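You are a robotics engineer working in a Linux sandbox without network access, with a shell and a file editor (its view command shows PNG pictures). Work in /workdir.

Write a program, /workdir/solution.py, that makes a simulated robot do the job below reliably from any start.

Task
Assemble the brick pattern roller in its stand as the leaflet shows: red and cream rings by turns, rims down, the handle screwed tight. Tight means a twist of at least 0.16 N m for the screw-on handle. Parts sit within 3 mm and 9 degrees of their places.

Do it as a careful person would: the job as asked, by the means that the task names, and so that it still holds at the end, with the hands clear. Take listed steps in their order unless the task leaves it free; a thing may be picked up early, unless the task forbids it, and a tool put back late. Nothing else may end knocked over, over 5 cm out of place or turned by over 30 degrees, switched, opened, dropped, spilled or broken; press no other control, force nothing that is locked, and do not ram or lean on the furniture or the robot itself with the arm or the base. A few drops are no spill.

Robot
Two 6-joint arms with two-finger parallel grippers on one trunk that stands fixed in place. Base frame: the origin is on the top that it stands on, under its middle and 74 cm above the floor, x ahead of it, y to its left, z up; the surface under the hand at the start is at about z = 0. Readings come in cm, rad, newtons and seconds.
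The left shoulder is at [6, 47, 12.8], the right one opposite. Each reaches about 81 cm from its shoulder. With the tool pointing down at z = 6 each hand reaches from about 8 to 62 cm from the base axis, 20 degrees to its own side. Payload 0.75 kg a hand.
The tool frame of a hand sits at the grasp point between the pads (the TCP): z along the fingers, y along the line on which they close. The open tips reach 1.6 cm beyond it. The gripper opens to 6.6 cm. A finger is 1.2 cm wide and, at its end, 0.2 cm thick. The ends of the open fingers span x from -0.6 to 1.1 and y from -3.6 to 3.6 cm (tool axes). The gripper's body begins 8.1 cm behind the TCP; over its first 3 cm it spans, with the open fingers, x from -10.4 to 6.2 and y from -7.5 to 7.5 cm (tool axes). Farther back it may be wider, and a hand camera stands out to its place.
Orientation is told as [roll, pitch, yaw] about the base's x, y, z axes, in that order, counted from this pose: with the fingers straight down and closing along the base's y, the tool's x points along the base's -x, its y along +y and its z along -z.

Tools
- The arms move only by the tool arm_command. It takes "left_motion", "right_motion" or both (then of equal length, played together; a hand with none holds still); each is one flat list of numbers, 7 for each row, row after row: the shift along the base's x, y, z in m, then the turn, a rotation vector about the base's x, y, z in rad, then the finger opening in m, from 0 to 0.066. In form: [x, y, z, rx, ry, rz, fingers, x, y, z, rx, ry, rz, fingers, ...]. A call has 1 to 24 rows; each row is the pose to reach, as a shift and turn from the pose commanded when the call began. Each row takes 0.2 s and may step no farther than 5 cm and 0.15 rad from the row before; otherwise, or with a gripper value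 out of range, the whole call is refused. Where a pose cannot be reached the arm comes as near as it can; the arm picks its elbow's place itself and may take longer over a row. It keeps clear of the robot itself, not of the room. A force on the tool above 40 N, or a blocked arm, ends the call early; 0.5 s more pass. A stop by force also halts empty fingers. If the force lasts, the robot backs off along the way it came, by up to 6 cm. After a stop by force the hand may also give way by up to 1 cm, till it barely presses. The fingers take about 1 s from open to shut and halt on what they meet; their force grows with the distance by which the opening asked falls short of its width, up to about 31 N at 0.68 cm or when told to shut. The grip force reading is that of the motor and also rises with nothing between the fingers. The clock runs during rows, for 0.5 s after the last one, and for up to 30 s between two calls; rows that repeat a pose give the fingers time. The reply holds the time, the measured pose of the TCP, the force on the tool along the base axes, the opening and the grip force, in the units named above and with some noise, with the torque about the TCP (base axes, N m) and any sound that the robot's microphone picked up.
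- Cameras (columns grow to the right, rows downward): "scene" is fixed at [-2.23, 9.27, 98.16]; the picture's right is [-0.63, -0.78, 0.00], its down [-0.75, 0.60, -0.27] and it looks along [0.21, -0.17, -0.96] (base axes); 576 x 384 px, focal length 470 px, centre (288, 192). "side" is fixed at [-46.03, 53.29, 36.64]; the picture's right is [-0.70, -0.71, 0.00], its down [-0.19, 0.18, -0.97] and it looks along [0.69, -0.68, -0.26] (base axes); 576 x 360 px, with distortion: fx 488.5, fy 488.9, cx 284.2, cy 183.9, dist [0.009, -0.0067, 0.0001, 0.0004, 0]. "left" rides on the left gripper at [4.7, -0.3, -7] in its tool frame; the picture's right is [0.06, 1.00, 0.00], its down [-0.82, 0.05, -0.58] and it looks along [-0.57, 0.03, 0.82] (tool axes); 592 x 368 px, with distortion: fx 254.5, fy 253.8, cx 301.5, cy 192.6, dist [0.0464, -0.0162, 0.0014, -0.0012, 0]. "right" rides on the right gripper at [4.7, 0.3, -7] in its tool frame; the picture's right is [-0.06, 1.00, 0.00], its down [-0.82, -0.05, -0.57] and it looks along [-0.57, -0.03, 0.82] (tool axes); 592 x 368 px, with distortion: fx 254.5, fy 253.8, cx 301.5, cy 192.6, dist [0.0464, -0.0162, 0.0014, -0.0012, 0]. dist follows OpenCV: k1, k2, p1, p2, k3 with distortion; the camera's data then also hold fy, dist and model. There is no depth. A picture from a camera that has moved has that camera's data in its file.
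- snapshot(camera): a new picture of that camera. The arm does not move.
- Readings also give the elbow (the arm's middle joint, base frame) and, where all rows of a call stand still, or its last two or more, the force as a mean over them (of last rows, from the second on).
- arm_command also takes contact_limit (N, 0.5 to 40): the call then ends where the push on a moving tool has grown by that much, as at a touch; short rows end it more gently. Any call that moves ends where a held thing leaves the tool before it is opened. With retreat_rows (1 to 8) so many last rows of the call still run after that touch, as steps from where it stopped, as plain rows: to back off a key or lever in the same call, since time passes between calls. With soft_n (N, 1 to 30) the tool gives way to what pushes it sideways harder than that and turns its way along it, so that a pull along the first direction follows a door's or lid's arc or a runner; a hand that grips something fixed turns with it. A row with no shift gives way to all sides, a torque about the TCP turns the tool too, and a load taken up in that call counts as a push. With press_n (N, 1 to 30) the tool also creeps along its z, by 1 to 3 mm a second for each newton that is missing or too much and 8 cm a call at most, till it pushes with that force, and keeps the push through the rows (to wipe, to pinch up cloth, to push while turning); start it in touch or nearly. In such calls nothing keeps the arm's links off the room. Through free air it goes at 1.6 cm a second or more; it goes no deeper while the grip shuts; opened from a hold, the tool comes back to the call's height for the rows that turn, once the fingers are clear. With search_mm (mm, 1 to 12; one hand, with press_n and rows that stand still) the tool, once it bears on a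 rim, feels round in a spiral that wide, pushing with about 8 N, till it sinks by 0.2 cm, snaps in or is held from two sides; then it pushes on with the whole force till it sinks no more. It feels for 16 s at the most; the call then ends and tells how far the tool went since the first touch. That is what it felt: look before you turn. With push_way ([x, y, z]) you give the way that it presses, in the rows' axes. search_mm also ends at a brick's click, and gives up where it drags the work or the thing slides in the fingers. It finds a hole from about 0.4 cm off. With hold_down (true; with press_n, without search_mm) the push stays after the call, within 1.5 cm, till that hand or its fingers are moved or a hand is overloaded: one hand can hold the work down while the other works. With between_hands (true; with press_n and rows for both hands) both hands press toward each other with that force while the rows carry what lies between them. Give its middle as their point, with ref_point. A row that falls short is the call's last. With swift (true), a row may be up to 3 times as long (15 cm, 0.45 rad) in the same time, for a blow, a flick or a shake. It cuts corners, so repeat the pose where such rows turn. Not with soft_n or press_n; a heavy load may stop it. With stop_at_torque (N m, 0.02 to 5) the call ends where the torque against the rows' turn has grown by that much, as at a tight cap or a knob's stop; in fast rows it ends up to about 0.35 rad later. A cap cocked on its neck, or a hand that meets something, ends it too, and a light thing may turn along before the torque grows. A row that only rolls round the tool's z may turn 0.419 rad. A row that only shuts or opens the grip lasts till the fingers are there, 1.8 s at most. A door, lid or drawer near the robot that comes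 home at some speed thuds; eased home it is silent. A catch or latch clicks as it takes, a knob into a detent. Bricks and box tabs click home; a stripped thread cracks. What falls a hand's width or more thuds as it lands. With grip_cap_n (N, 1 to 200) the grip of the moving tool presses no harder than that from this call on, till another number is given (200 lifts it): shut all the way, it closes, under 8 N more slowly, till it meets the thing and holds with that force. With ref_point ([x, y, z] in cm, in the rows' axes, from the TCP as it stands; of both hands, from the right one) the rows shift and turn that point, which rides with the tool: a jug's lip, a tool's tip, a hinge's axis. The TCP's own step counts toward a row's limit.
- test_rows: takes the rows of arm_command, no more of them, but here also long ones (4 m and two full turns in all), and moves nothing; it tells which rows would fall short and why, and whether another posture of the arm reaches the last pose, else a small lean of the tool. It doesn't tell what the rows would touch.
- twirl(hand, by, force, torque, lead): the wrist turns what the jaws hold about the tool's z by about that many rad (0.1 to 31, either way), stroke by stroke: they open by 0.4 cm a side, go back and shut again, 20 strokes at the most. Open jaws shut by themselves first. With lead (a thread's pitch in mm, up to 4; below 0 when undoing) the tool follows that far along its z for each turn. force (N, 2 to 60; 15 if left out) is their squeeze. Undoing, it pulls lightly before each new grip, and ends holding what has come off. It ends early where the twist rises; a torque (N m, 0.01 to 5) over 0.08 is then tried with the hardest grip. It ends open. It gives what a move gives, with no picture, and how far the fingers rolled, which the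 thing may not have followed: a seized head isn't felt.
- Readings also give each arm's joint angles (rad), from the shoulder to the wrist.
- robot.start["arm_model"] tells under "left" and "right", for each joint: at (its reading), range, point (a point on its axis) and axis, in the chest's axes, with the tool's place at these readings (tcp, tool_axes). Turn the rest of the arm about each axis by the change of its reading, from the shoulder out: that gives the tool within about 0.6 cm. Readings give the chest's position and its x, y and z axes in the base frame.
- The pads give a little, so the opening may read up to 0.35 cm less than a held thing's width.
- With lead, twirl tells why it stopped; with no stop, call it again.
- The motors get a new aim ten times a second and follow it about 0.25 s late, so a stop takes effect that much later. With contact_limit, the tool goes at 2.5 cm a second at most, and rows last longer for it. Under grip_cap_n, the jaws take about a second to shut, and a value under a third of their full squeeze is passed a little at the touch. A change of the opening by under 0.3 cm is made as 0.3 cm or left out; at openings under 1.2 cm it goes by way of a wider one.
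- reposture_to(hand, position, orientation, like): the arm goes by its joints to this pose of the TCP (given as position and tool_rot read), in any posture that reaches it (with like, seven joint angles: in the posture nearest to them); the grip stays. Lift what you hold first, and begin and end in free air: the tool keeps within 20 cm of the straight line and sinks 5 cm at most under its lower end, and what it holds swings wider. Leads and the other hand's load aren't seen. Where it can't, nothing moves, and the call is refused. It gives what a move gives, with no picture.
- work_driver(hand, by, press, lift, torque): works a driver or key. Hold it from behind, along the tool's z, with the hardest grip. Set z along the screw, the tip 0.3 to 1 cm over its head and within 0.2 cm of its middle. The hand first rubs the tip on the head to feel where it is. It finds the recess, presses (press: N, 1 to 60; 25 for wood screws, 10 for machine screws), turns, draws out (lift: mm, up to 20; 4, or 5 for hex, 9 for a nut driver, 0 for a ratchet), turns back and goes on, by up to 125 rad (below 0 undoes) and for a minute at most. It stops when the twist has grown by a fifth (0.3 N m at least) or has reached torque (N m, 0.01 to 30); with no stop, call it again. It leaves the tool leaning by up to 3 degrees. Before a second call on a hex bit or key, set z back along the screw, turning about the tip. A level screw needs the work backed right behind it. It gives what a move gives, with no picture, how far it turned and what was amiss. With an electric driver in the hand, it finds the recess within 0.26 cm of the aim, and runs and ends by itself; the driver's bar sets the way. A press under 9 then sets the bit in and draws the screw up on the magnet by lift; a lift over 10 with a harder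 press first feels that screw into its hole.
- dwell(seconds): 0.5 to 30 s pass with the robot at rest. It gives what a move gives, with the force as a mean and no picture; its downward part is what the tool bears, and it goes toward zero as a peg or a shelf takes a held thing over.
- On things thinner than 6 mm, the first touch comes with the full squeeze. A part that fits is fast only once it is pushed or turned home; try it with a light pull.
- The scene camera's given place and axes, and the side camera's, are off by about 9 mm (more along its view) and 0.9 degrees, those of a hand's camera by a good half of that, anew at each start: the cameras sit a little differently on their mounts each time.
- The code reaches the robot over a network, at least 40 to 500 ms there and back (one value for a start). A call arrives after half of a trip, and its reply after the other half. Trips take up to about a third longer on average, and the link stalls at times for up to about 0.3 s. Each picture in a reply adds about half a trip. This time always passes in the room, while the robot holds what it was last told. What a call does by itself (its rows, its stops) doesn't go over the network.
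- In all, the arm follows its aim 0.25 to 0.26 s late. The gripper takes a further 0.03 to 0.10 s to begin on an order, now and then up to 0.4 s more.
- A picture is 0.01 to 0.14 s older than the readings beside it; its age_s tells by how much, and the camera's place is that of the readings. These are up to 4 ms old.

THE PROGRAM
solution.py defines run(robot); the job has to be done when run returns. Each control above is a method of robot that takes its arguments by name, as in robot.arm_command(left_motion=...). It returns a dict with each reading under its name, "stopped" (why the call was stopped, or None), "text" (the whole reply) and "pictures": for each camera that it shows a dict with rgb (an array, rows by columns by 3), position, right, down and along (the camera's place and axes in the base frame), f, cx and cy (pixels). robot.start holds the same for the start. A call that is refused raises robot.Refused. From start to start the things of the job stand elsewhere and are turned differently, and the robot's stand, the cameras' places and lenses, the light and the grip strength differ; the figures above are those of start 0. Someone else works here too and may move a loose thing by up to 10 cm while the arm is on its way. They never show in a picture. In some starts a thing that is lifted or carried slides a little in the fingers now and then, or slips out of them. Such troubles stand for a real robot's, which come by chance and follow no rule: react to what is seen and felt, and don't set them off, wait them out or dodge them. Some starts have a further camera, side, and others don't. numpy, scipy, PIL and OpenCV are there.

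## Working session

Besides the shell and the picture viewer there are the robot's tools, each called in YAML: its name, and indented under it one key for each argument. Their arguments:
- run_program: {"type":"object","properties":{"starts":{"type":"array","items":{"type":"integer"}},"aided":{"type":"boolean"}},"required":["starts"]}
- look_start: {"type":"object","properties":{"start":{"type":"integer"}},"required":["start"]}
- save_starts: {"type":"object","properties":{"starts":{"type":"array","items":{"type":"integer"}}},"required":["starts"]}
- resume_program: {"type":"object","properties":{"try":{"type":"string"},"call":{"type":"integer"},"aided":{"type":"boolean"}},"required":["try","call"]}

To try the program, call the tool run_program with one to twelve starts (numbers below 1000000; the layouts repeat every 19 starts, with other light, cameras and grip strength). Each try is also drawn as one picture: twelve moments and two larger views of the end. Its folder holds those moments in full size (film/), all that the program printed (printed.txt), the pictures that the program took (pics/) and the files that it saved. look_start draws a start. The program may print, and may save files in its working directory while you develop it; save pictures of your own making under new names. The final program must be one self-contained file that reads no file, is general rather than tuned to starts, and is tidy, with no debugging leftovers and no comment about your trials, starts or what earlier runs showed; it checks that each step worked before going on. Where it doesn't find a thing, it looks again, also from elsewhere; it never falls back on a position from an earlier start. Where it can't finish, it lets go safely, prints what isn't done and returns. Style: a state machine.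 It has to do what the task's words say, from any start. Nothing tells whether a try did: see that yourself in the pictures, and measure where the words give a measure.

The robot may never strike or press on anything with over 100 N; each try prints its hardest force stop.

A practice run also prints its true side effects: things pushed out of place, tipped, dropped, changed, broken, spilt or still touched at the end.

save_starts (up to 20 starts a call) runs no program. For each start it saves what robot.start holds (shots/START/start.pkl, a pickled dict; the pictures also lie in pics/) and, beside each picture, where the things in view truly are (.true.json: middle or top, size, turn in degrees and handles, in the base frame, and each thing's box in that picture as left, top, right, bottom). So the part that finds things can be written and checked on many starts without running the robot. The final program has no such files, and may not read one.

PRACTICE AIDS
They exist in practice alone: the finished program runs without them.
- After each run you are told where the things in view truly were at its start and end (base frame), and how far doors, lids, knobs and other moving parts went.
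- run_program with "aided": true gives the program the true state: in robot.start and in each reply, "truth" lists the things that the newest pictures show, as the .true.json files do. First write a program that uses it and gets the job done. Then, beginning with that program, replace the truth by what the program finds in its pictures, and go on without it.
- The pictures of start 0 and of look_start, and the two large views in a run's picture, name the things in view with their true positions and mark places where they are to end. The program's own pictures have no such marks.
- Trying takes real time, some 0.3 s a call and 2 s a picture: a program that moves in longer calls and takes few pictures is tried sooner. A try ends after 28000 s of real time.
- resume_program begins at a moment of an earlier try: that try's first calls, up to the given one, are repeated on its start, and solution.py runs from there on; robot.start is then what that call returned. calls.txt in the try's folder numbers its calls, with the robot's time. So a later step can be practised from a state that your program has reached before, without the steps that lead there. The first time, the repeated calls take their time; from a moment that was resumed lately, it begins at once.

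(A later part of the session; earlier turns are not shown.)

```bash
cd /workdir; cat src/job.py
```

```text
from planner import *

STEPS = [AXLE, DISC] + 3 * [RED_RING, CREAM_RING] + [DISC, HANDLE]
PATIENCE = 10         # setbacks allowed for one part
DEAR = 12             # a plan that costs more is too cramped: the part is first laid down elsewhere
LOOSE = np.array((0.4, 0.4, 0.4, 0.02, 0.02, 0.03))
UNSEEN = np.array((0.35, 0.35, 0.15, 0.03, 0.03, 0.06))    # doubt about the held part's place beside the work (cm, rad),
SEEN = np.array((0.12, 0.12, 0.12, 0.015, 0.015, 0.025))   # before and after a look at them both
OUTLIER = 20          # the chi square beyond which a sight is left out
SEATED = 0.35         # a part that is seen higher above its seat than this is not on it (cm)
PLAY = list(itertools.product((0, -0.025, 0.025), repeat=2))    # how the axle may lean in its socket (rad)
ROUND_BY = 1.1        # how far round the work the free hand goes for a second view (rad)
THREAD = 0.55         # how high above its seat the handle rests on the stud (cm)
FIRST_TURN = 0.8      # how far it is turned before the hand first lets go (rad)
PULL = 0.7            # how far it is then lifted to see that it holds (cm)
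TIGHT = 0.30          # twist to reach (N m): the 0.16 asked for, and a margin for the wrist's friction
MOST_TURNS = 9        # the thread has about six
PUSH = 0.35           # how far below the handle the hand aims while it turns it (cm)

# Where a hand looks on its tour: the share of the way from its board to the stand, cm farther ahead,
# and the hand's lean sideways, lean forward, roll and distance.
TOUR = [(0.2, 0, (0, 0, 0, 30)), (0.2, 0, (0.35, -0.2, 0.9, 27)), (-0.4, 16, (0, 0, 0, 30)), (0.0, 14, (0, -0.1, 0, 30)),
        (0.7, 14, (0, 0, 0, 30)), (0.5, 0, (-0.35, 0.1, -0.9, 29)), (0.9, 0, (0, 0.4, 0, 30)), (0.9, 0, (0.3, 0, -0.7, 27)),
        (0.6, 0, (-0.3, -0.2, 0.6, 27))]


def fuse(sights):
    """The best step from several measured ones with their information, leaving out one that is far from the
    rest. Gives it with its doubt sideways (cm), and whether all agree."""
    options = []
    for left_out in range(-1, len(sights)):
        rest = [sight for k, sight in enumerate(sights) if k != left_out]
        scatter = np.linalg.inv(sum(information for _, information in rest) + 0.01 * np.eye(6))
        best = scatter @ sum((information @ step for step, information in rest), np.zeros(6))
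        misfit = sum((step - best) @ information @ (step - best) for step, information in rest)
        options.append((misfit + OUTLIER * (left_out >= 0), best, np.sqrt(np.trace(scatter[:2, :2])), left_out < 0))
    log('  misfits', np.array([option[0] for option in options]))  # DEV
    return min(options, key=lambda option: option[0])[1:]


class Job:
    """The state machine. Each state is a method that returns the name of the next state."""

    def __init__(self, robot):
        self.link = Link(robot)
        self.arms = [Arm(self.link, "left"), Arm(self.link, "right")]
        self.world = World(self.arms)
        self.survey, self.planner = Survey(self.world), Planner(self.world)
        self.done, self.released, self.threaded, self.twist, self.setbacks = 0, False, False, 0.0, []
        self.arm, self.plan, self.shifting, self.part, self.turn = self.arms[0], None, False, None, 0.0
        self.roller = self.watched_from = self.scene_pose = self.aside = self.stroke_end = self.stroke = None

    @property
    def tight(self):
        return self.twist > TIGHT

    def run(self, state="get_bearings"):
        while state:
            state = stunt(self, state); checkpoint(self, state)  # DEV
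            try:
                state = getattr(self, state)()
            except (ArithmeticError, LookupError, ValueError) as error:
                log(_tb.format_exc().replace('\n', ' | '))  # DEV
                retry = "get_bearings" if self.scene_pose is None else "set_down" if self.arm.load else "look_round"
                state = "report" if state == "give_up" else self.trouble("a measurement failed (%s)" % error, retry)

    def trouble(self, what, state):
        """Note a setback, and name the state that deals with it."""
        arm = self.arm
        if arm.load and not arm.holding:
            what = "the %s slipped out of the fingers" % arm.load.kind.name
            state = "check" if norm((arm.tool @ arm.hold - self.seat()[0])[:2, 3]) < 2 else "look_round"
            self.let_go()
        print("Setback: %s." % what)
        self.setbacks.append(what)
        arm.shunned.append(arm.posture)
        log('TROUBLE', what, '->', state)  # DEV
        return state if len(self.setbacks) <= PATIENCE else "give_up"

    # Looking round

    def park(self, arm):
        return np.abs(arm.posture - PARKED).max() < 0.15 or self.world.travel(arm, PARKED)

    def view(self, arm, target, wish, **options):
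        """A list of the view (arm, joint readings, picture) of a point, if the arm gets there. After setbacks it
        looks from a little elsewhere each time."""
        wish = wish + CHANCE.normal(size=4) * (0.15, 0.15, 0.4, 1.5) * (len(self.setbacks) > 1)
        posture = self.world.viewpoint(arm, target, wish, floor=LOOKING_FLOOR)
        arm.opening = OPEN
        if posture is None or not self.world.travel(arm, posture, LOOKING_FLOOR):
            return []
        return [(arm, arm.reading, arm.picture(**options))]

    def tour(self, arm, **options):
        board = min(self.world.all(BOARD), key=lambda t: norm(t.pose[:3, 3] - arm.chain.shoulder))
        ends = np.array([board.pose[:3, 3], self.world.one(STAND).pose[:3, 3]])
        views = []
        for share, ahead, wish in TOUR:
            views += self.view(arm, (1 - share, share) @ ends + (ahead, 0, 0), wish, **options)
        self.park(arm)
        return views

    def overview(self, finder):
        """Have the finder look at the scene camera's picture, and if that fails, also at pictures from the free
        hands. Gives the scene's picture if it succeeds."""
        for arm in (self.arm, self.world.mate(self.arm)):
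            self.park(arm)
        scene = self.link.picture("scene")
        if self.scene_pose is not None:
            scene.pose = self.scene_pose
        if finder([scene]):
            return scene
        pictures = [scene]
        for arm in (arm for arm in self.arms if arm.load is None):
            for share in (0.4, 0.1):
                target = np.array([22, share * arm.chain.shoulder[1], 0])
                pictures += [picture for _, _, picture in self.view(arm, target, (0, 0, 0, 40))]
            self.park(arm)
        return scene if finder(pictures) else None

    def get_bearings(self):
        """Find the furniture and calibrate the arms and the cameras on it."""
        for arm in self.arms if not self.setbacks else ():
            arm.slide(raised(arm.tool, 4))
            arm.swing(PARKED)
            arm.find_waist_limit()
        scene = self.overview(self.survey.furniture)
        if scene is None:
            return self.trouble("the boards or the stand are not to be seen", "get_bearings")
        views = [view for arm in self.arms for view in self.tour(arm, hide_fingers=False)]
        dump('survey', dict(start=self.link.robot.start))  # DEV
        if not Calibration(self.world).run(views):
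            return self.trouble("the hands' cameras showed too little", "get_bearings")
        align(scene, self.world.all(BOARD, STAND), (1, 1, 1, 0.015, 0.015, 0.015))
        self.scene_pose = scene.pose
        return self.take_stock([picture for _, _, picture in views], scene)

    def look_round(self):
        """Find everything anew."""
        before, work = self.world.one(STAND).pose, self.work()[1:]
        scene = self.overview(self.survey.furniture)
        for thing in work:
            thing.pose = self.world.one(STAND).pose @ inv(before) @ thing.pose
        self.world.things += [thing for thing in work if thing not in self.world.things]
        if scene is None:
            return self.trouble("the boards or the stand are not to be seen", "look_round")
        pictures = [picture for arm in self.arms for _, _, picture in self.tour(arm)]
        for thing in self.world.all(BOARD, STAND):
            pose = best_fit(nearest(pictures, thing) + [scene], thing.shape, thing.pose, np.array(FLAT), tries=4)[0]
            if thing.kind is STAND:
                self.move_work(pose)
            thing.pose = pose
        return self.take_stock(pictures, scene)

    def take_stock(self, pictures, scene):
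        """Find the loose parts. For those that the tour didn't show, look where the scene camera suggests."""
        self.survey.leaflet(pictures + [scene])
        self.survey.holder(pictures)
        missing = self.survey.parts(pictures, STEPS[self.done + self.threaded:])
        for kind in dict.fromkeys(missing):
            for pose in self.survey.guesses([scene], kind, 2 + len(self.setbacks) // 2):
                if not self.survey.vacant(Thing(kind, pose)):
                    continue
                arm = min(self.arms, key=lambda arm: norm(pose[:3, 3] - arm.chain.shoulder))
                self.park(self.world.mate(arm))
                for roll in (-0.5, 0.5):
                    pictures += [picture for _, _, picture in self.view(arm, pose[:3, 3], (0, 0, roll, 26))]
        missing = self.survey.parts(pictures, missing)
        compare(self)  # DEV
        return "check" if self.released and STEPS[self.done] in missing else "choose"

    def find_stand(self):
        """Find the stand anew, with the part still in the hand."""
        def finder(pictures):
            stands = self.survey.plates(pictures, STAND, 1, self.world.all(BOARD))
            for stand in stands:
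                self.move_work(stand.pose)
            return bool(stands)

        return "carry" if self.overview(finder) else self.trouble("the stand is not to be seen", "find_stand")

    # The work

    def work(self):
        """The stand and what is mounted on it."""
        return [self.world.one(STAND)] + [self.roller] * bool(self.done) + [self.part] * self.threaded

    def move_work(self, pose):
        """Take note of a new pose of the stand."""
        shift = pose @ inv(self.world.one(STAND).pose)
        for thing in self.work():
            thing.pose = shift @ thing.pose

    def seat(self):
        """The pose in which the next part is to sit, and how high above it the part is clear of the work."""
        if not self.done:
            return self.world.one(STAND).pose @ frame(SOCKET_FLOOR * UP), SOCKET_TOP - SOCKET_FLOOR
        height = COLLAR_TOP + sum(kind.height for kind in STEPS[1:self.done])
        return self.roller.pose @ frame(height * UP), AXLE.height - height

    def routes(self):
        """The poses [station, route] that the next part may go through: above the work, then seated, and for
        the handle a first turn."""
        (seat, clear), handle = self.seat(), STEPS[self.done] is HANDLE
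        turns = np.arange(24) * np.pi / 12 if handle else np.arange(4) * QUARTER
        stations = [(clear + 3, 0), (0, 0)] + [(0, -FIRST_TURN)] * handle
        return np.array([seat @ upright(0, 0, height, turns + turn) for height, turn in stations])

    # Taking a part

    def choose(self):
        """Choose the next part, the hand for it and the hold."""
        if self.threaded:
            return "take_handle"
        kind = STEPS[self.done]
        parts = self.world.all(kind)
        plans = [self.planner.transfer(part, HOLDS[kind], self.routes()) for part in parts]
        self.released, self.shifting = False, not any(plan.cost < (np.inf if self.setbacks else DEAR) for plan in plans)
        if self.shifting:
            plans = [self.planner.transfer(part, SHIFTING_HOLDS[kind]) for part in parts]
        if not any(np.isfinite(plan.cost) for plan in plans):
            return self.trouble("no %s is within sight and reach" % kind.name, "look_round")
        self.plan = min(plans, key=lambda plan: plan.cost)
        return "pick"

    def reach(self, plan):
        """Bring the open fingers round a part, looking at it twice on the way, and shut them. None if that
        worked, else the state to go on in."""
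        arm, part = plan.arm, plan.part
        log('plan', part.kind.name, '%.1f' % plan.cost, arm.side, 'lean', round(np.degrees(np.arccos(-plan.hold[2, 2]))), part.pose[:3, 3], plan.posture)  # DEV
        self.arm, self.part, arm.grasp, arm.opening = arm, part, plan.grasp, plan.grasp.opening
        mate = self.world.mate(arm)
        if not ((mate.load or self.park(mate)) and self.world.travel(arm, plan.posture)):
            return self.trouble("the way to the %s is blocked" % part.kind.name, "look_round")
        for back in (2.5, 0):
            before, picture = part.pose, arm.picture()
            merit = self.survey.confirm(picture, part)
            log('look', part.kind.name, '%.2f %.2f' % (merit, part.support), step_between(before, part.pose))  # DEV
            show('pick', picture, (part.shape, part.pose, self.world.screens(part))); compare(self, [part])  # DEV
            lost = merit < (0.7 if mate.load else 0.9)    # held out by the other hand, it is in its own shade
            if lost or abs(step_between(before, part.pose)[5]) > 0.25:
                arm.back_off(2.5 - back)
                return self.trouble("the %s is not as it was seen" % part.kind.name, "look_round" if lost else "choose")
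            goal = part.pose @ inv(plan.hold) @ frame(-back * UP)
            if not arm.settle(goal, 0.3, goal @ frame(-UP)):
                arm.back_off(APPROACH - back)
                return self.trouble("the fingers did not get round the " + part.kind.name, "choose")
        log('at grasp', step_between(part.pose @ inv(plan.hold), arm.tool))  # DEV
        arm.grip(0)
        log('gripped', arm.width)  # DEV
        if not plan.grasp.fits(arm.width, plan.hold):
            arm.grip(plan.grasp.opening)
            arm.back_off(APPROACH)
            return self.trouble("the fingers missed the %s" % part.kind.name, "look_round")
        arm.hold = inv(arm.tool) @ part.pose
        return None

    def pick(self):
        failure = self.reach(self.plan)
        if failure:
            return failure
        arm, part, (seat, clear) = self.arm, self.part, self.seat()
        offset, arm.load = (inv(seat) @ part.pose)[:3, 3], part
        arm.slide(raised(arm.tool, max(LIFT, (clear + 1.5 - offset[2]) * (norm(offset[:2]) < 2))))
        return "inspect"

    def inspect(self):
        """See that the part is in the fingers, and for a ring, which way up."""
        part, picture = self.part, self.look_at_load()
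        compare(self, [part])  # DEV
        if picture is None:
            return self.trouble("the %s is not to be seen in the fingers" % part.kind.name, "set_down")
        if self.shifting:
            return self.trouble("the %s lay awkwardly" % part.kind.name, "set_down")
        if part.kind in (RED_RING, CREAM_RING) and rim_up(picture, part):
            return self.trouble("the %s lay rim up" % part.kind.name, "turn_over")
< truncated lines 278-370 >
... self.part.pose)
        whole = stand.shape.joined(self.roller.shape, SOCKET_FLOOR) if self.done else stand.shape
        pose, support, information = seek([picture], whole, stand.pose, LOOSE, [screen])
        log('  work %.2f' % support, step_between(stand.pose, pose))  # DEV
        self.shown = [(whole, pose, [screen])]  # DEV
        if self.done:
            pose, _, information = fit([picture], self.roller.shape, pose @ inv(stand.pose) @ self.roller.pose,
                                       (0.1, 0.1, 0.1, 0.015, 0.015, 0.03), [(stand.shape, pose), screen])
        return pose, support, information

    def sight(self, picture):
        """A list of the step from where the held part should be beside the work to where it is, with its
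        information, if a picture shows both."""
        work, part = self.work()[-1], self.part
        pose, support, information = self.find_work(picture)
        expected = pose @ inv(work.pose) @ part.pose
        held, borne, own = seek([picture], part.shape, expected, LOOSE, [(work.shape, pose)])
        lever, ray = adjoint(inv(expected) @ pose), np.r_[(inv(expected) @ picture.pose)[:3, 3], 0, 0, 0]
        scatter = (np.linalg.inv(own) + lever @ np.linalg.inv(information) @ lever.T + np.outer(ray, ray) * 0.02 ** 2
                   + np.diag(np.repeat((0.05, 0.012), 3) ** 2))
        log('  sight %.2f %.2f' % (support, borne), step_between(expected, held), np.sqrt(np.diag(scatter)))  # DEV
        show('sight', picture, *self.shown, (part.shape, held, [(work.shape, pose)]))  # DEV
        return [(step_between(expected, held), np.linalg.inv(scatter))] if support > 0.45 and borne > 0.35 else []

    def sight_work(self, spread):
        """Place the work anew by how both hands' cameras show it beside the held part; where that leaves doubt,
        the free hand also looks from another side. False if they don't show it."""
        arm, part, before, own = self.arm, self.part, self.arm.hold, self.look_at_load()
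        if own is None:
            return False
        sights = [(step_between(arm.hold, before), np.diag(1 / spread ** 2))]
        sights += self.sight(own) + self.sight(self.side_picture())
        step, doubt, agreed = fuse(sights)
        if doubt > 0.14 or not agreed:
            self.watch([arm.posture, arm.chain.posture(self.tool_at(0), arm.posture)], ROUND_BY - self.watched_from)
            sights += self.sight(self.side_picture())
            step, doubt, _ = fuse(sights)
        if len(sights) < 2 or doubt > 1 or not arm.holding:
            return False
        self.move_work(frame(-part.pose[:3, :3] @ step[:3]) @ self.world.one(STAND).pose)
        arm.hold = arm.hold @ frame(rotation=rot(step[3:]))
        log('fused', step, '%.2f' % doubt, 'offset', self.offset()); compare(self, [part, self.work()[-1]])  # DEV
        return True

    def tool_at(self, height, aside=(0, 0, 0)):
        return frame(aside) @ self.seat()[0] @ upright(0, 0, height, self.turn) @ inv(self.arm.hold)

    def offset(self):
        """Where the held part is from its seat, in the seat's axes."""
        return step_between(self.seat()[0] @ upright(0, 0, 0, self.turn), self.arm.tool @ self.arm.hold)

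    def insert(self):
        """Line the part up over the work by sight.

        At a touch the hand gives way forward, so it aims a little short; after setbacks also a little off at random.
        """
        arm, name, clear = self.arm, self.part.kind.name, self.seat()[1]
        short = 0.015 * (arm.hold[:3, 2] @ arm.hold[:3, 3]) * arm.tool[:3, 2]
        self.aside = (short + CHANCE.normal(size=3) * 0.1 * (len(self.setbacks) > 1)) * (1, 1, 0)
        for gap, spread in ((1.4, UNSEEN), (0.8, SEEN)):
            if not self.sight_work(spread):
                return self.trouble("the work is not to be seen below the " + name, "find_stand")
            if not arm.settle(self.tool_at(clear + gap, self.aside), 0.1):
                return self.trouble("the %s met something above the work" % name, "carry")
        return "start_thread" if self.part.kind is HANDLE else "lower"

    def lift_off(self, what):
        """Lift the part clear of the work for another try."""
        self.arm.slide(raised(self.arm.tool, self.seat()[1] + 3 - self.offset()[2]), free=False)
        return self.trouble("the %s %s" % (self.part.kind.name, what), "carry")

    def lower(self):
        """Lower the part step by step while it follows. The axle is let go only once it is seen in its socket."""
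        arm, clear, push = self.arm, self.seat()[1], 0.0
        heights = np.r_[clear - np.array([0.3, 0.8, 1.4, 2.0]), np.arange(clear - 3, 0.5, -1.5), 0]
        for height in np.unique(heights.clip(0))[::-1]:
            arm.slide(self.tool_at(height - push, self.aside * (height > clear - 1)), free=False)
            reached = self.offset()[2]
            push = np.clip(push + 0.7 * (reached - height), -0.4, 0.4)
            log('  lower %.1f' % height, self.offset(), self.link.readings[arm.side + '_wrist_force'])  # DEV
            if not arm.holding or reached > max(height + 0.55, clear - 1.6):
                return self.lift_off("did not go on")
            if reached > height + 0.6:
                break
        if self.part.kind is AXLE:
            offset = self.look_for_mounted(clear - 1.5)
            if offset is None or offset[2, 3] > clear - 1.5:
                return self.lift_off("is not to be seen in its socket")
        self.let_go()
        return "check"

    def find_mounted(self):
        """Look from the side for the part on the work. Gives its pose in the seat's frame, if it is there."""
        part, (seat, clear), picture = self.part, self.seat(), self.side_picture()
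        work, part.pose = self.work()[bool(self.done)], seat @ upright(0, 0, 0, self.turn)
        pose, seen, _ = self.find_work(picture)
        picture.pose, screens, found = work.pose @ inv(pose) @ picture.pose, [(work.shape, work.pose)], []
        for height, lean in itertools.product(np.arange(0, clear + 0.3, 0.2), PLAY if part.kind is AXLE else [(0, 0)]):
            guess = seat @ upright(0, 0, height, self.turn)
            pose, support, _ = fit([picture], part.shape, guess, (0.04, 0.04, 0.15, 0.025, 0.025, 0.1), screens,
                                   (4, 3, 2, 2), guess @ frame(rotation=rot((*lean, 0))))
            merit = part.kind.merit(support, [picture], pose, screens)
            found.append((merit - 0.05 * ((inv(seat) @ pose)[2, 3] > SEATED), pose))
        merit, part.pose = max(found, key=lambda item: item[0])
        _last[0] = picture  # DEV
        log('check', part.kind.name, '%.2f %.2f %.2f' % (seen, merit, found[0][0]), (inv(seat) @ part.pose)[:3, 3], 'tilt %.1f' % np.degrees(tilt_of(inv(seat) @ part.pose)))  # DEV
        show('check', picture, (work.shape, work.pose, [(part.shape, part.pose)]), (part.shape, part.pose, screens)); compare(self, [part, work])  # DEV
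        return inv(seat) @ part.pose if seen > 0.35 and merit > 0.8 else None

    def look_for_mounted(self, height):
        """Like find_mounted, but unless the part is seen below a height over its seat, also from another side."""
        for round_by in (self.watched_from, ROUND_BY - self.watched_from):
            self.watch([self.arm.posture], round_by)
            offset = self.find_mounted()
            if offset is not None and offset[2, 3] < height:
                break
        return offset

    def check(self):
        """See whether the part that was let go is in its place."""
        part, seat, self.released = self.part, self.seat()[0], True
        offset = self.look_for_mounted(SEATED + THREAD * (part.kind is HANDLE and not self.tight))
        if offset is None:
            return self.trouble("the %s is not to be seen on the work" % part.kind.name, "look_round")
        self.released = False
        self.world.things = [thing for thing in self.world.things if thing is not part] + [part]
        if part.kind is HANDLE:
            self.threaded = True
            return "take_handle" if not self.tight else "finish" if offset[2, 3] < SEATED else "give_up"
        if offset[2, 3] > SEATED:
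            self.plan, self.shifting = self.planner.transfer(part, HOLDS[part.kind], self.routes()), False
            remedy = "pick" if np.isfinite(self.plan.cost) else "check"
            return self.trouble("the %s is stuck on its way" % part.kind.name, remedy)
        part.pose = seat
        if self.done:
            self.roller.shape = self.roller.shape.joined(part.shape, (inv(self.roller.pose) @ seat)[2, 3])
            self.world.things.remove(part)
        else:
            self.roller = part
        self.done, self.setbacks = self.done + 1, []
        null_merit(self)  # DEV
        for arm in self.arms:
            arm.shunned.clear()
        return "choose"

    # Screwing the handle on

    def arc(self, end, start, stop, push):
        """Postures that turn the held handle between two angles, counted from a pose of it."""
        postures = [self.arm.posture]
        for turn in np.linspace(start, stop, int(abs(stop - start) / 0.095) + 2)[1:]:
            postures.append(self.arm.chain.posture(end @ upright(0, 0, -push, turn) @ inv(self.arm.hold), postures[-1]))
        return postures[1:]

    def start_thread(self):
        """Set the handle on the stud and give it a first turn. It is let go only if it holds in a light pull."""
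        arm, (seat, clear) = self.arm, self.seat()
        for height in (clear + 0.2, THREAD - PUSH - 0.15):
            arm.slide(self.tool_at(height, self.aside), free=False)
            log('  lower %.1f' % height, self.offset(), self.link.readings[arm.side + '_wrist_force'])  # DEV
        if norm(self.offset()[:2]) > 0.5:
            return self.lift_off("missed the stud")
        resting = seat @ upright(0, 0, THREAD, self.turn)
        if not (arm.follow(self.arc(resting, 0, -FIRST_TURN, PUSH + 0.15), free=False) and self.pull()):
            arm.follow(self.arc(resting, self.offset()[5], 0.2, 0), free=False)
            return self.lift_off("did not take the thread")
        self.turn -= FIRST_TURN
        log('  turned', self.offset(), self.link.readings[arm.side + '_wrist_force']); self.side_picture(); compare(self, [self.part, self.roller])  # DEV
        self.let_go()
        return "check"

    def pull(self):
        """Whether the roller is seen to come along when the handle is lifted a little."""
        arm, start, before = self.arm, self.arm.tool, self.find_work(self.side_picture())[0]
        arm.slide(raised(start, PULL), free=False)
        picture, lift = self.side_picture(), arm.tool[2, 3] - start[2, 3]
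        fits = [fit([picture], self.roller.shape, raised(before, height), (0.1, 0.1, 0.08, 0.02, 0.02, 0.03),
                    reaches=(3, 2, 2)) for height in np.linspace(0, lift, 5)]
        rise = max(fits, key=lambda found: found[1])[0][2, 3] - before[2, 3]
        log('  pull %.2f %.2f' % (lift, rise), np.array([f[1] for f in fits]), self.link.readings[arm.side + '_wrist_force']); compare(self, [self.part, self.roller])  # DEV
        arm.slide(raised(start, -0.1), free=False)
        return rise > 0.4 * lift > 0

    def take_handle(self):
        """Take the handle anew, with the hand and the hold that turn it best."""
        handle = self.part
        plan, end, self.stroke = self.planner.strokes(handle)
        if not np.isfinite(plan.cost):
            return self.trouble("neither hand can turn the handle", "look_round")
        handle.pose = upright(*handle.pose[:3, 3], end + self.stroke - (end + self.stroke - yaw_of(handle.pose)) % QUARTER)
        first = plan.arm.chain.posture(handle.pose @ inv(plan.hold) @ frame(-APPROACH * UP), plan.posture)
        failure = self.reach(plan._replace(posture=first))
        if failure:
            return failure
        middle = handle.kind.height / 2 * UP
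        self.arm.hold, self.stroke_end = plan.hold, upright(*(carry(handle.pose, [middle])[0] - middle), end)
        return "screw"

    def angle(self):
        """How much of a stroke is left."""
        return self.stroke / 2 + wrap(yaw_of(inv(self.stroke_end) @ self.arm.tool @ self.arm.hold) - self.stroke / 2)

    def screw(self):
        """Turn the handle stroke by stroke, and in small steps once the twist rises, till it is tight."""
        arm, angle, turned, small_steps, idle = self.arm, self.angle(), 0.0, 0, [0.0]
        while turned < 2 * np.pi * MOST_TURNS and small_steps < 20 and not self.tight:
            if angle < 0.03:
                arm.grip(arm.grasp.opening)
                arm.follow(self.arc(self.stroke_end, angle, self.stroke - 0.1, 0))
                arm.settle(self.stroke_end @ upright(0, 0, 0, self.stroke) @ inv(arm.hold), 0.35)
                arm.grip(0)
                angle = self.stroke
                if not arm.grasp.fits(arm.width, arm.hold):
                    break
            goal = max(0, angle - (0.05 if small_steps else QUARTER / 6))
            limit = {} if small_steps else {"stop_at_torque": 0.16}
            free = arm.follow(self.arc(self.stroke_end, angle, goal, PUSH), free=False, **limit)
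            goal = goal if free else self.angle()
            turned, angle, twist = turned + angle - goal, goal, arm.twist / arm.hold[2, 2]
            self.twist = twist - np.median(idle)
            small_steps = (small_steps + 1) * (not free or self.twist > 0.1)
            idle += [twist] * (not small_steps)
            log('stroke %.2f turns %.2f' % (angle, turned / 2 / np.pi), free, 'twist %.3f rise %.3f' % (twist, self.twist), step_between(self.stroke_end @ upright(0, 0, 0, angle), arm.tool @ arm.hold), arm.width, self.link.readings[arm.side + '_wrist_force']); truths(self)  # DEV
        self.let_go()
        self.turn = yaw_of(inv(self.seat()[0]) @ self.stroke_end) + angle
        return "check" if self.tight else self.trouble("the handle did not come tight", "check")

    # Ending

    def finish(self):
        for arm in (self.arm, self.world.mate(self.arm)):
            self.park(arm)
        print("The roller is assembled, and its handle is tightened to %.2f N m." % self.twist)

    def give_up(self):
        """Lay down what is held, on a free place or else where it was taken, and draw back."""
        arm = self.arm
        if arm.load and not self.lay_aside() and self.world.travel(arm, self.plan.posture):
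            arm.back_off(-APPROACH)
        if not arm.opening:
            self.let_go()
        for arm in (arm, self.world.mate(arm)):
            self.park(arm)
        return "report"

    def report(self):
        left = ", ".join(kind.name for kind in STEPS[self.done + self.threaded:]) or "nothing"
        reason = self.setbacks[-1] if self.setbacks else "the handle is not seated"
        print("Stopped: %s. Still to be put on: %s. The handle is not screwed home." % (reason, left))


def run(robot):
    Job(robot).run()
```

```bash
cd /workdir; cat src/head.py src/world.py src/kinds.py src/arm.py
```

```text
"""Assembles the brick pattern roller in its stand: axle, end disc, red and cream rings by turns, end disc, handle.

The arms and their cameras are first calibrated on the boards and the stand, and the loose parts are found by
fitting their edges in the pictures. Each part is then looked at again, taken, measured in the fingers, lined up
over the work by both hands' cameras, lowered, and seen to be in its place before the next one is begun. The
handle is turned stroke by stroke until the wrist feels it tight. The class Job, at the end, is the state machine.

Lengths are in cm and angles in rad; a pose is a 4 x 4 matrix in the base frame unless said otherwise.
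"""
from arm import *

MAST = Shape([(ROUND, [(0, 0), (5.5, 0), (5.5, 60), (0, 60)])], 5)
SHOULDER_BASE = Shape([(ROUND, [(0, 0), (11.5, 0), (11.5, 2), (8, 2), (8, 17), (0, 17)])], 5)
WALL_BEHIND_LEAFLET = 20.0
# The room's corner on the left, from midway between the boards: the wall's y, and a space that is kept clear.
WALL_ON_THE_LEFT = 71.0
CORNER, CORNER_AT = Shape([(ROUND, [(0, 0), (10, 0), (10, 15), (0, 15)])], 5), np.array([29, 60, 0])
PARKED = np.array([0.25, -0.75, 2.0, 0.0, 1.5, 0.25])

# A way for an arm: how much room it lacks (cm, 0 or less), whether it will do, and its postures.
Way = namedtuple("Way", "margin passable postures")


class Thing:
    def __init__(self, kind, pose):
        self.kind, self.pose, self.shape = kind, pose, kind.shape


def peaks(poses, scores, count, distance):
    """The best few poses that lie a distance apart from each other."""
    scores, found = scores.copy(), []
    while len(found) < count and len(scores) and scores.max() > 0.1:
        found.append(poses[scores.argmax()])
        scores[apart(poses, found[-1]) < distance] = 0
    return found


def places(region, step, heights, yaws):
    """Upright poses all over a region (x from, x to, y from, y to)."""
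    return upright(*combinations(np.arange(*region[:2], step), np.arange(*region[2:], step), heights, yaws))


class World:
    """What is known of the things on the table, and how much room they leave for the arms."""

    def __init__(self, arms):
        self.arms, self.things = arms, []

    def all(self, *kinds):
        return [thing for thing in self.things if thing.kind in kinds]

    def one(self, kind):
        return next(iter(self.all(kind)), None)

    @property
    def middle(self):
        """The point midway between the boards; till they are found, a cautious guess."""
        return np.mean([board.pose[:3, 3] for board in self.all(BOARD)] or [(20, -10, 0)], 0)

    def screens(self, but):
        """The shapes and poses of the other things near one, which may hide it."""
        return [(t.shape, t.pose) for t in self.things
                if t is not but and t.kind is not BOARD and apart(t.pose, but.pose) < 14 + t.kind.radius]

    def ground(self, points):
        """Height of the flat surface (table, board or the stand's plate) under points."""
        height = np.zeros(points.shape[:-1])
        for thing in self.all(BOARD, STAND):
            top = thing.shape.solids[0][3] + 0.02
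            local = carry(inv(thing.pose), points.reshape(-1, 3)) * (1, 1, 0) + (0, 0, top / 2)
            height[(thing.shape.distance(local) < 0).reshape(height.shape)] = top
        return height

    def distance(self, points, ignore=()):
        """How far points are from the table, the walls, the robot's fixed parts and the things."""
        flat, middle = points.reshape(-1, 3), self.middle
        result = np.minimum(flat[:, 2], middle[1] + WALL_ON_THE_LEFT - flat[:, 1])
        solids = [(t.shape, t.pose) for t in self.things if t not in ignore]
        solids += [(MAST, np.eye(4)), (CORNER, frame(middle + CORNER_AT))]
        solids += [(SHOULDER_BASE, frame(arm.chain.shoulder * (1, 1, 0))) for arm in self.arms]
        for shape, pose in solids:
            local = carry(inv(pose), flat)
            near = np.all((local > shape.low - 7) & (local < shape.high + 7), axis=1)
            result[near] = np.minimum(result[near], shape.distance(local[near]))
        for leaflet in self.all(LEAFLET):
            depth = carry(LEAFLET_ON_TABLE @ inv(leaflet.pose), flat)[:, 0]
            result = np.minimum(result, WALL_BEHIND_LEAFLET - depth)
        return result.reshape(points.shape[:-1])

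    def gaps(self, arm, postures, opening, ignore=(), other=None, floor=0.0):
        """The room round each of an arm's spheres. other: postures of the other arm, if not its present one."""
        middles, radii = arm.spheres(postures, opening)
        room = np.minimum(self.distance(middles, ignore + (arm.load,)), middles[..., 2] - floor)
        elbow = arm.chain.links(postures)[0]
        for share in (0.3, 0.55):
            upper = arm.chain.shoulder + share * (elbow - arm.chain.shoulder)
            room[..., :-4] = np.minimum(room, norm(middles - upper[..., None, :]) - 6)[..., :-4]
        mate = self.mate(arm)
        for posture in [mate.posture] if other is None else other:
            for middle, radius in zip(*mate.spheres(posture, OPEN)):
                if radius > 0.5:
                    room = np.minimum(room, norm(middles - middle) - radius - 1.5)
        return room - radii

    def mate(self, arm):
        return self.arms[1 - self.arms.index(arm)]

    def rate(self, arm, poses, opening, **surroundings):
        """For tool poses: the postures that reach them, and what speaks against them (inf: won't do)."""
        postures, reach = arm.chain.solve(poses)
        slack, bend = arm.chain.slack(postures - arm.offsets), postures[..., 4]
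        able = (slack > 0) & (reach > 0.7)
        cost = np.where(able, ramp(slack, 0.15, 0) + 2 * (ramp(slack, 0.04, 0) + ramp(reach, 3, 0.7) + ramp(bend, 0.6, 0.2))
                        + 0.3 * np.abs(postures[..., 3]) + 0.1 * np.abs(postures[..., 5]), np.inf)
        for posture in arm.shunned:
            cost += ramp(np.abs(postures - posture).max(-1), 0.45, 0.15)
        if able.any():
            gaps = self.gaps(arm, postures[able], opening, **surroundings)
            cost[able] += np.where(gaps.min(-1) > 0, (ramp(gaps, 1.5, 0) ** 2).sum(-1), np.inf)
        return postures, cost

    def viewpoint(self, arm, target, wish, round_by=0.0, **surroundings):
        """A posture in which the arm's camera looks at a point, near to a wish for the hand's lean sideways,
        lean forward, roll (rad) and distance (cm). round_by takes the hand round the point, away from the trunk.
        None if there is no such posture."""
        change = np.array(combinations((-0.5, -0.25, 0, 0.25, 0.5), (-0.4, -0.2, 0, 0.2, 0.4, 0.6),
                                       (-1.0, -0.5, 0, 0.5, 1.0), (-3, 0, 4, 8, 14)))
        side, lean, roll, distance = change + np.array(wish)[:, None]
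        heading = np.arctan2(*(target - arm.chain.shoulder)[1::-1]) - round_by * np.sign(arm.chain.shoulder[1])
        axes = about_z(heading) @ about(0, side) @ about_y(-lean) @ about_z(roll) @ DOWNWARD
        sight = arm.mount[:3, 3] + distance[:, None] * (arm.mount[:3, :3] @ unit((0, -0.22, 1)))
        postures, cost = self.rate(arm, frame(target - (axes @ sight[..., None])[..., 0], axes), OPEN, **surroundings)
        cost += ((change.T / (0.25, 0.25, 0.5, 5)) ** 2).sum(1)
        return postures[cost.argmin()] if np.isfinite(cost.min()) else None

    def way(self, arm, start, goal, floor):
        """The lowest way between two postures that is clear, or else the least cramped one."""
        best = None
        for height in (0, 8, 12, 16, 20, 25, 30, 36):
            ends = []
            for end in (start, goal):
                tool = arm.chain.tool(end)
                ends.append([end] + (arm.line(raised(tool, height - tool[2, 3]), end) if height > tool[2, 3] + 1 else []))
            path = np.vstack([ends[0], np.linspace(ends[0][-1], ends[1][-1], 30), ends[1][::-1]])
            room, slack = self.room(arm, path, floor), arm.chain.slack(path - arm.offsets)
            margin = (room - np.minimum(2.5, np.minimum(room[0], room[-1]) - 0.2)).min()
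            margin = min(margin, 30 * (slack.min() - min(0, slack[0], slack[-1]) + 0.02), 0)
            if best is None or margin > best.margin + 0.05:
                best = Way(margin, margin == 0 or room.min() > -0.3, ends[0][1:] + ends[1][::-1])
            if margin == 0:
                break
        log('travel', arm.side, 'height', height, 'margin %.2f' % best.margin, best.passable, goal)  # DEV
        return best

    def travel(self, arm, goal, floor=0.0):
        """Take the arm, with what it holds, to a posture: directly or, if that is cramped, by way of its parking place."""
        legs = [self.way(arm, arm.posture, goal, floor)]
        if legs[0].margin < -0.5:
            detour = [self.way(arm, arm.posture, PARKED, floor), self.way(arm, PARKED, goal, floor)]
            legs = detour if min(leg.margin for leg in detour) > legs[0].margin + 0.5 else legs
        done = all(leg.passable for leg in legs)
        for leg in legs:
            done = done and arm.follow(leg.postures)
            arm.leads = LEADS.copy()
        arm.shunned += [goal] * (not done)
        return done

    def room(self, arm, postures, floor):
        """The room round each sphere of an arm and of its load."""
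        room = self.gaps(arm, postures, arm.width, floor=floor)
        if arm.load is None:
            return room
        kind = arm.load.kind
        core = np.outer(np.linspace(0, kind.height, 8), UP)
        return np.hstack([room, self.distance(carry(arm.chain.tool(postures) @ arm.hold, core), (arm.load,)) - kind.radius])
from vision import *


class Kind:
    """What a sort of thing looks like. Its frame has z along its axis, from its foot; sizes are in cm."""

    def __init__(self, name, height, radius, shape, *pattern):
        self.name, self.height, self.radius, self.shape, self.pattern = name, height, radius, shape, Pattern(*pattern)

    def merit(self, support, pictures, pose, others):
        """How well edges and colours bear out a fit (0 to 2). The handle's ferrule mirrors what is round it and
        hardly shows, which is allowed for."""
        return 1.5 * support + 0.5 * self.pattern.score(pictures, pose[None], 0.35, others)[0] + 0.1 * (self is HANDLE)


def washer(name, colour, side):
    """A flat round part with a square hole, from the profile of its side."""
    radius, height = side[-1]
    hole = [(1.2, height), (0.835, height, 0.7), (0.73, height - 0.13, 0.7), (0.73, 0.14), (0.835, 0, 0)]
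    shape = Shape([(ROUND, [(0, 0)] + side + [(0, height)]), (SQUARE, hole)], bore=0.8)
    return Kind(name, height, max(side)[0], shape,
                loop_rows(radius - height / 2, height / 2, 0.57 * height, 0.6, colour, 12),
                loop_rows(0.9, height, 0, 0.5, colour, 4, -1))


RIM_DOWN = [(2.37, 0), (2.37, 0.12, 0), (2.25, 0.12, 0), (2.25, 1.1)]
RED_RING = washer("red ring", RED, RIM_DOWN)
CREAM_RING = washer("cream ring", CREAM, RIM_DOWN)
DISC = washer("end disc", BLACK, [(2.41, 0), (2.41, 0.9)])
WASHERS = (RED_RING, CREAM_RING, DISC)
RIM_UP = washer("ring", RED, [(2.25, 0), (2.25, 0.98, 0), (2.37, 0.98, 0), (2.37, 1.1)]).shape
OVERTURNED = frame(RED_RING.height * UP, DOWNWARD)

SOCKET_FLOOR, SOCKET_TOP, HOLDER_FLOOR, BOARD_TOP = 1.8, 5.0, 1.0, 0.8
COLLAR_TOP, SHAFT_TOP, STUD_FOOT = 5.5, 13.5, 13.75

STAND = Kind("stand", SOCKET_TOP, 9.2, Shape([(SQUARE, [
    (0, 0), (6.44, 0, 0), (6.44, 1.2), (2.11, 1.2, 0), (2.11, SOCKET_TOP), (1.14, SOCKET_TOP),
    (1.1, SOCKET_TOP - 0.015, 0)])], 0.25),
    plate_rows(5.95, 5.95, 0.55, 0.6, 2.0, GREEN, 6))
AXLE = Kind("axle", 14.6, 1.5, Shape([
    (SQUARE, [(0, 0), (1.05, 0), (1.05, 5.0, 0)]),
    (ROUND, [(0, 5.0), (1.5, 5.0), (1.5, COLLAR_TOP), (0, COLLAR_TOP)]),
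    (SQUARE, [(0, COLLAR_TOP), (0.7, COLLAR_TOP, 0), (0.7, SHAFT_TOP), (0.48, STUD_FOOT), (0, STUD_FOOT)]),
    (ROUND, [(0, STUD_FOOT), (0.38, STUD_FOOT, 0), (0.38, 14.6), (0, 14.6)])]),
    rod_rows(0.0, 5.0, 1.15, WOOD, 5), loop_rows(0.4, 0.6, 0.8, 0.8, WOOD, 4), rod_rows(5.5, 13.6, 0.8, STEEL, 4))
HANDLE = Kind("handle", 5.5, 1.45, Shape([
    (ROUND, [(0, 0), (1.35, 0), (1.35, 1.05), (0, 1.05)]),
    (SQUARE, [(0, 1.05), (1.06, 1.05), (1.06, 5.38), (0, 5.38)])]),
    rod_rows(1.2, 5.5, 1.15, WOOD, 3), rod_rows(0.0, 1.0, 1.3, STEEL, 1), loop_rows(0.4, 5.0, 0.8, 0.8, WOOD, 4))
BOARD = Kind("board", BOARD_TOP, 16.1, Shape([(SQUARE, [(0, 0), (9.5, 0, 0.3), (9.5, BOARD_TOP), (0, BOARD_TOP)])],
                                             0.4, 26 / 19),
             plate_rows(12.6, 9.1, 0.4, 0.45, 2.5, WOOD, 8))
HOLDER = Kind("holder", 3.8, 3.3, Shape([(SQUARE, [(0, BOARD_TOP), (2.29, BOARD_TOP), (2.29, 3.8), (0, 3.8)])], 0.3),
              rod_rows(BOARD_TOP, 3.8, 2.5, WOOD, 2))
HOLDER_ON_BOARD = frame((6, -4, 0))
LEAFLET = Kind("leaflet", 0.0, 26.0, Shape([(SQUARE, [(0, -0.6), (15.2, -0.6, 0), (15.2, 0), (0, 0)])], 0.5, 21 / 15.2),
               plate_rows(21, 15.2, 0, 0, 0.7, WHITE, 10))
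LEAFLET_ON_TABLE = frame((7.6, 0, 13.3), axes_from((-0.866, 0, 0.5), (0, -1, 0)))
from kinds import *
from kinematics import *

OPEN = 6.6
TIP = np.array([0.5, 0.0, 1.6])                              # middle of the fingertips in the tool's frame
# How far each joint's aim has to lead it (rad) against friction and weight, going backward and forward.
LEADS = np.array([(-2.5, 2.5), (-24, -3.0), (-17, -0.5), (-2.0, 6.3), (-4.0, 4.5), (-3.0, 5.0)]) * 1e-3


def burden(posture):
    """The factor on each joint's lead: the shoulder bears more the farther it leans out."""
    return np.array([1, max(0.4, 1 + posture[1]), 1, 1, 1, 1])


class Link:
    """The robot and its newest readings."""

    def __init__(self, robot):
        self.robot, self.readings = robot, robot.start

    def call(self, control, **arguments):
        """Make a move. False if it was refused or cut short."""
        try:
            self.readings = getattr(self.robot, control)(**arguments)
        except self.robot.Refused:
            log('REFUSED', control, _tb.format_exc().split('Refused: ')[-1][:300], str(arguments)[:400])  # DEV
            return False
        return self.readings["stopped"] is None and "out of reach" not in self.readings["text"]

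    def picture(self, camera):
        data = self.robot.snapshot(camera=camera)
        self.shot = data  # DEV
        return Picture(data["pictures"][camera], 120.0 if camera == "scene" else 28.0)


class Fingers:
    """The two fingers at one opening, in the tool's frame."""

    spacing = 0.2
    EDGES = [((1.125, 1.526, -3.1), (0.486, 0.22, 0), 16), ((0.486, 0, 0), (-0.486, 0, 0), 8),
             ((-0.486, 0, 0), (-2.136, 0.457, -4.6), 16)]
    BULK = [(0.49, 0, 0), (0.49, 0.22, 0), (-0.49, 0, 0), (-0.49, 0.22, 0), (1.13, 1.55, -3.1), (-2.14, 0.46, -4.6),
            (1.4, 3.2, -5.2), (1.4, 2.3, -5.2), (-3.0, 0.7, -7.0), (-0.7, 4.0, -7.0)]

    def __init__(self, opening):
        self.sides = [lambda p, s=s: (np.array(p) + (0, opening / 2, 0)) * (1, s, 1) + TIP for s in (1, -1)]
        self.pattern = Pattern(*[line_rows(*[side(p) for p in (a, b)[::way]], 0, 0.15, BLACK, count)
                                 for side, way in zip(self.sides, (1, -1)) for a, b, count in self.EDGES])

    def outline(self, _eye):
        rows = self.pattern.rows
        return rows[:, :3], rows[:, 3:6], np.ones(len(rows))

    def hulls(self):
        return [side(self.BULK) for side in self.sides]


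def hand_spheres(opening):
    """Spheres (x, y, z, radius) round the gripper and its camera, in the tool's frame."""
    half = opening / 2
    finger = [(0.2, half + 0.12, 1.25, 0.2), (0.8, half + 0.12, 1.25, 0.2), (0.4, half + 0.3, 0.4, 0.8),
              (0.2, half + 0.7, -1.3, 1.5), (0.0, half + 1.2, -3.8, 2.3), (0.0, half + 1.4, -6.5, 2.5)]
    body = [(0, y, -10, 3.0) for y in (-5.3, -2, 2, 5.3)] + [(4.6, 0, -9.2, 3.3), (-5, 0, -11, 3.2), (-8.2, 0, -11, 3.5),
                                                           (0, 0, -14.5, 4.2), (0, 0, -20, 4.2)]
    return np.array(finger + [(x, -y, z, r) for x, y, z, r in finger] + body)


class Arm:
    """One arm with its camera. Postures and poses are true ones: the readings plus the calibrated offsets."""

    def __init__(self, link, side):
        self.link, self.side, start = link, side, link.readings
        self.chain = Chain(start["arm_model"][side], np.array(start["chest position"]))
        axes = Rotation.from_euler("xyz", start[side + "_tool_rot"]).as_matrix() @ DOWNWARD
        self.mount = inv(frame(start[side + "_position"], axes)) @ Picture(start["pictures"][side]).pose
        self.offsets, self.opening, self.load, self.grasp, self.hold = np.zeros(6), OPEN, None, None, None
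        self.aim, self.astray, self.leads, self.ways = self.reading, False, LEADS.copy(), np.zeros(6, int)
        self.shunned = []

    @property
    def reading(self):
        return np.array(self.link.readings[self.side + "_joint angles"])[JOINTS]

    @property
    def posture(self):
        return self.reading + self.offsets

    @property
    def tool(self):
        return self.chain.tool(self.posture)

    @property
    def width(self):
        return self.link.readings[self.side + "_gripper_width"]

    @property
    def holding(self):
        """Whether the shut fingers are still as wide as the part that they took."""
        return self.width > self.grasp.width - 0.7

    @property
    def twist(self):
        """The torque on the tool about its own axis (N m)."""
        return float(self.chain.tool(self.reading)[:3, 2] @ self.link.readings[self.side + "_moment"])

    def spheres(self, postures, opening):
        """Middles and radii of spheres round the hand and, the last four, round the arm, in the base frame."""
        elbow, wrist, tool = self.chain.links(postures)
        hand = hand_spheres(opening)
        limb = np.stack([wrist + share * (elbow - wrist) for share in (0.2, 0.4, 0.7)] + [self.chain.crook(postures)], -2)
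        return np.concatenate([carry(tool, hand[:, :3]), limb], -2), np.r_[hand[:, 3], np.full(4, 4.0)]

    def picture(self, hide_fingers=True):
        picture = self.link.picture(self.side)
        picture.pose = self.tool @ self.mount
        for hull in Fingers(self.width).hulls() if hide_fingers else ():
            picture.block(carry(self.tool, hull), 3)
        return picture

    def follow(self, postures, stride=3.0, free=True, **options):
        """Go through the postures, at most stride cm a row, leading each joint by its lag. False if stopped.

        After a free move, what is left of the error goes into the leads for the next moves.
        """
        aims, here, passed = [self.aim], self.posture, self.posture
        for goal in postures:
            moving = np.abs(goal - passed) > 0.002
            self.ways, passed = np.where(moving, goal > passed, self.ways), np.where(moving, goal, passed)
            for posture in np.linspace(here, goal, self.strides(here, goal, stride) + 1)[1:]:
                aim = posture - self.offsets + self.leads[range(6), self.ways] * burden(posture)
                aims += list(np.linspace(aims[-1], aim, self.strides(aims[-1], aim, 4.0) + 1)[1:])
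            here = goal
        for first in range(1, len(aims), 24):
            if not self.send(aims[first:first + 24], **options):
                return False
        log('    miss', self.side, np.round(1000 * (self.posture - here)), 'lead', np.round(1000 * self.leads[range(6), self.ways]))  # DEV
        free = free and len(aims) > 1
        if free and self.astray:
            self.aim, self.astray = self.aim + self.posture - here, False
        elif free:
            self.leads[range(6), self.ways] += 0.7 * (here - self.posture) / burden(here)
            self.leads = np.clip(self.leads, LEADS - 0.018, LEADS + 0.018)
        return True

    def strides(self, start, goal, stride):
        """How many rows it takes between two postures, with at most stride cm or stride / 30 rad a row."""
        line = self.chain.tool(np.linspace(start, goal, 9))
        steps = step_between(line[:-1], line[1:])
        return int(8 * max(norm(steps[:, :3]).max(), 30 * norm(steps[:, 3:]).max()) / stride) + 1

    def rows(self, aims):
        origin, poses = self.chain.tool(self.aim), self.chain.tool(np.array(aims))
        rows = np.column_stack([(poses[:, :3, 3] - origin[:3, 3]) / 100, rotvec(poses[:, :3, :3] @ origin[:3, :3].T),
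                                np.full(len(poses), self.opening / 100)])
        return {self.side + "_motion": rows.ravel().tolist()}

    def send(self, aims, **options):
        done = self.link.call("arm_command", **self.rows(aims), **options)
        return self.arrive(aims[-1], done)

    def arrive(self, aim, done):
        """Keep track of the robot's aim. After a stop it is only roughly known, till a free move shows it."""
        self.aim, self.astray = (aim, self.astray) if done else (self.reading + LEADS.mean(1) * burden(self.reading), True)
        return done

    def find_waist_limit(self):
        """Ask how far the waist may turn toward the trunk before the robot counts it as meeting itself."""
        turns = np.linspace(1.15, 1.61, 24)
        text = self.link.robot.test_rows(**self.rows([np.r_[turn, self.aim[1:]] for turn in turns]))["text"]
        short = re.search(r"fall short: row (\d+)", text)
        self.chain.limits[0, 1] = (turns[max(0, int(short.group(1)) - 2)] if short else turns[-1]) - 0.02
        log('waist limit', self.chain.limits[0, 1], text[:200])  # DEV

    def swing(self, posture):
        """Have the robot take the arm to a posture by a way of its own, after which its aim is known."""
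        aim = posture - self.offsets + LEADS.mean(1) * burden(posture)
        pose = self.chain.tool(aim)
        done = self.link.call("reposture_to", hand=self.side, position=pose[:3, 3].tolist(),
                              orientation=Rotation.from_matrix(pose[:3, :3] @ DOWNWARD).as_euler("xyz").tolist(),
                              like=np.insert(aim, 2, 0).tolist())
        self.astray &= not done
        return self.arrive(aim, done)

    def line(self, goal, start=None):
        """Postures along the straight line to a pose of the tool."""
        postures = [self.posture if start is None else start]
        pose = self.chain.tool(postures[0])
        step = step_between(pose, goal)
        count = int(max(norm(step[:3]) / 1.5, norm(step[3:]) / 0.1)) + 1
        for k in range(count):
            postures.append(self.chain.posture(nudge(pose, step * (k + 1) / count), postures[-1]))
        return postures[1:]

    def slide(self, goal, **options):
        return self.follow(self.line(goal), **options)

    def settle(self, goal, tolerance, start=None):
        """Bring the tool to a pose, within a tolerance (cm) if it can. Each correction takes a run-up in all
        joints, so that none sticks: from a start pose, or else from above. False if stopped."""
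        done = self.slide(goal)
        posture = self.chain.posture(goal, self.posture)
        run_up = self.chain.posture(raised(goal, 1.0) if start is None else start, posture) - posture
        run_up = posture + np.copysign(np.maximum(np.abs(run_up), 0.012), run_up)
        for _ in range(3):
            miss = step_between(goal, self.tool)
            log('  settle', _, miss)  # DEV
            if not done or (norm(miss[:3]) < tolerance and norm(miss[3:]) < tolerance / 8):
                break
            done = self.follow([run_up]) and self.follow([posture, posture])
        else: log('  settle end', step_between(goal, self.tool))  # DEV
        return done

    def back_off(self, distance):
        return self.slide(self.tool @ frame(-distance * UP))

    def square_up(self):
        """A square part on which the fingers have closed down to its width lies flat between them."""
        if self.grasp.square and self.width < self.grasp.width + 0.02:
            self.hold = self.hold @ upright(0, 0, 0, wrap(np.arctan2(self.hold[1, 1], self.hold[1, 0]), QUARTER))

    def grip(self, opening):
        """Open or shut the fingers and wait until they are at rest."""
        self.opening = opening
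        for waited in range(4):
            before = self.width
            self.send([self.aim])
            if abs(self.width - opening) < 0.1 or (waited and abs(self.width - before) < 0.04):
                break
```

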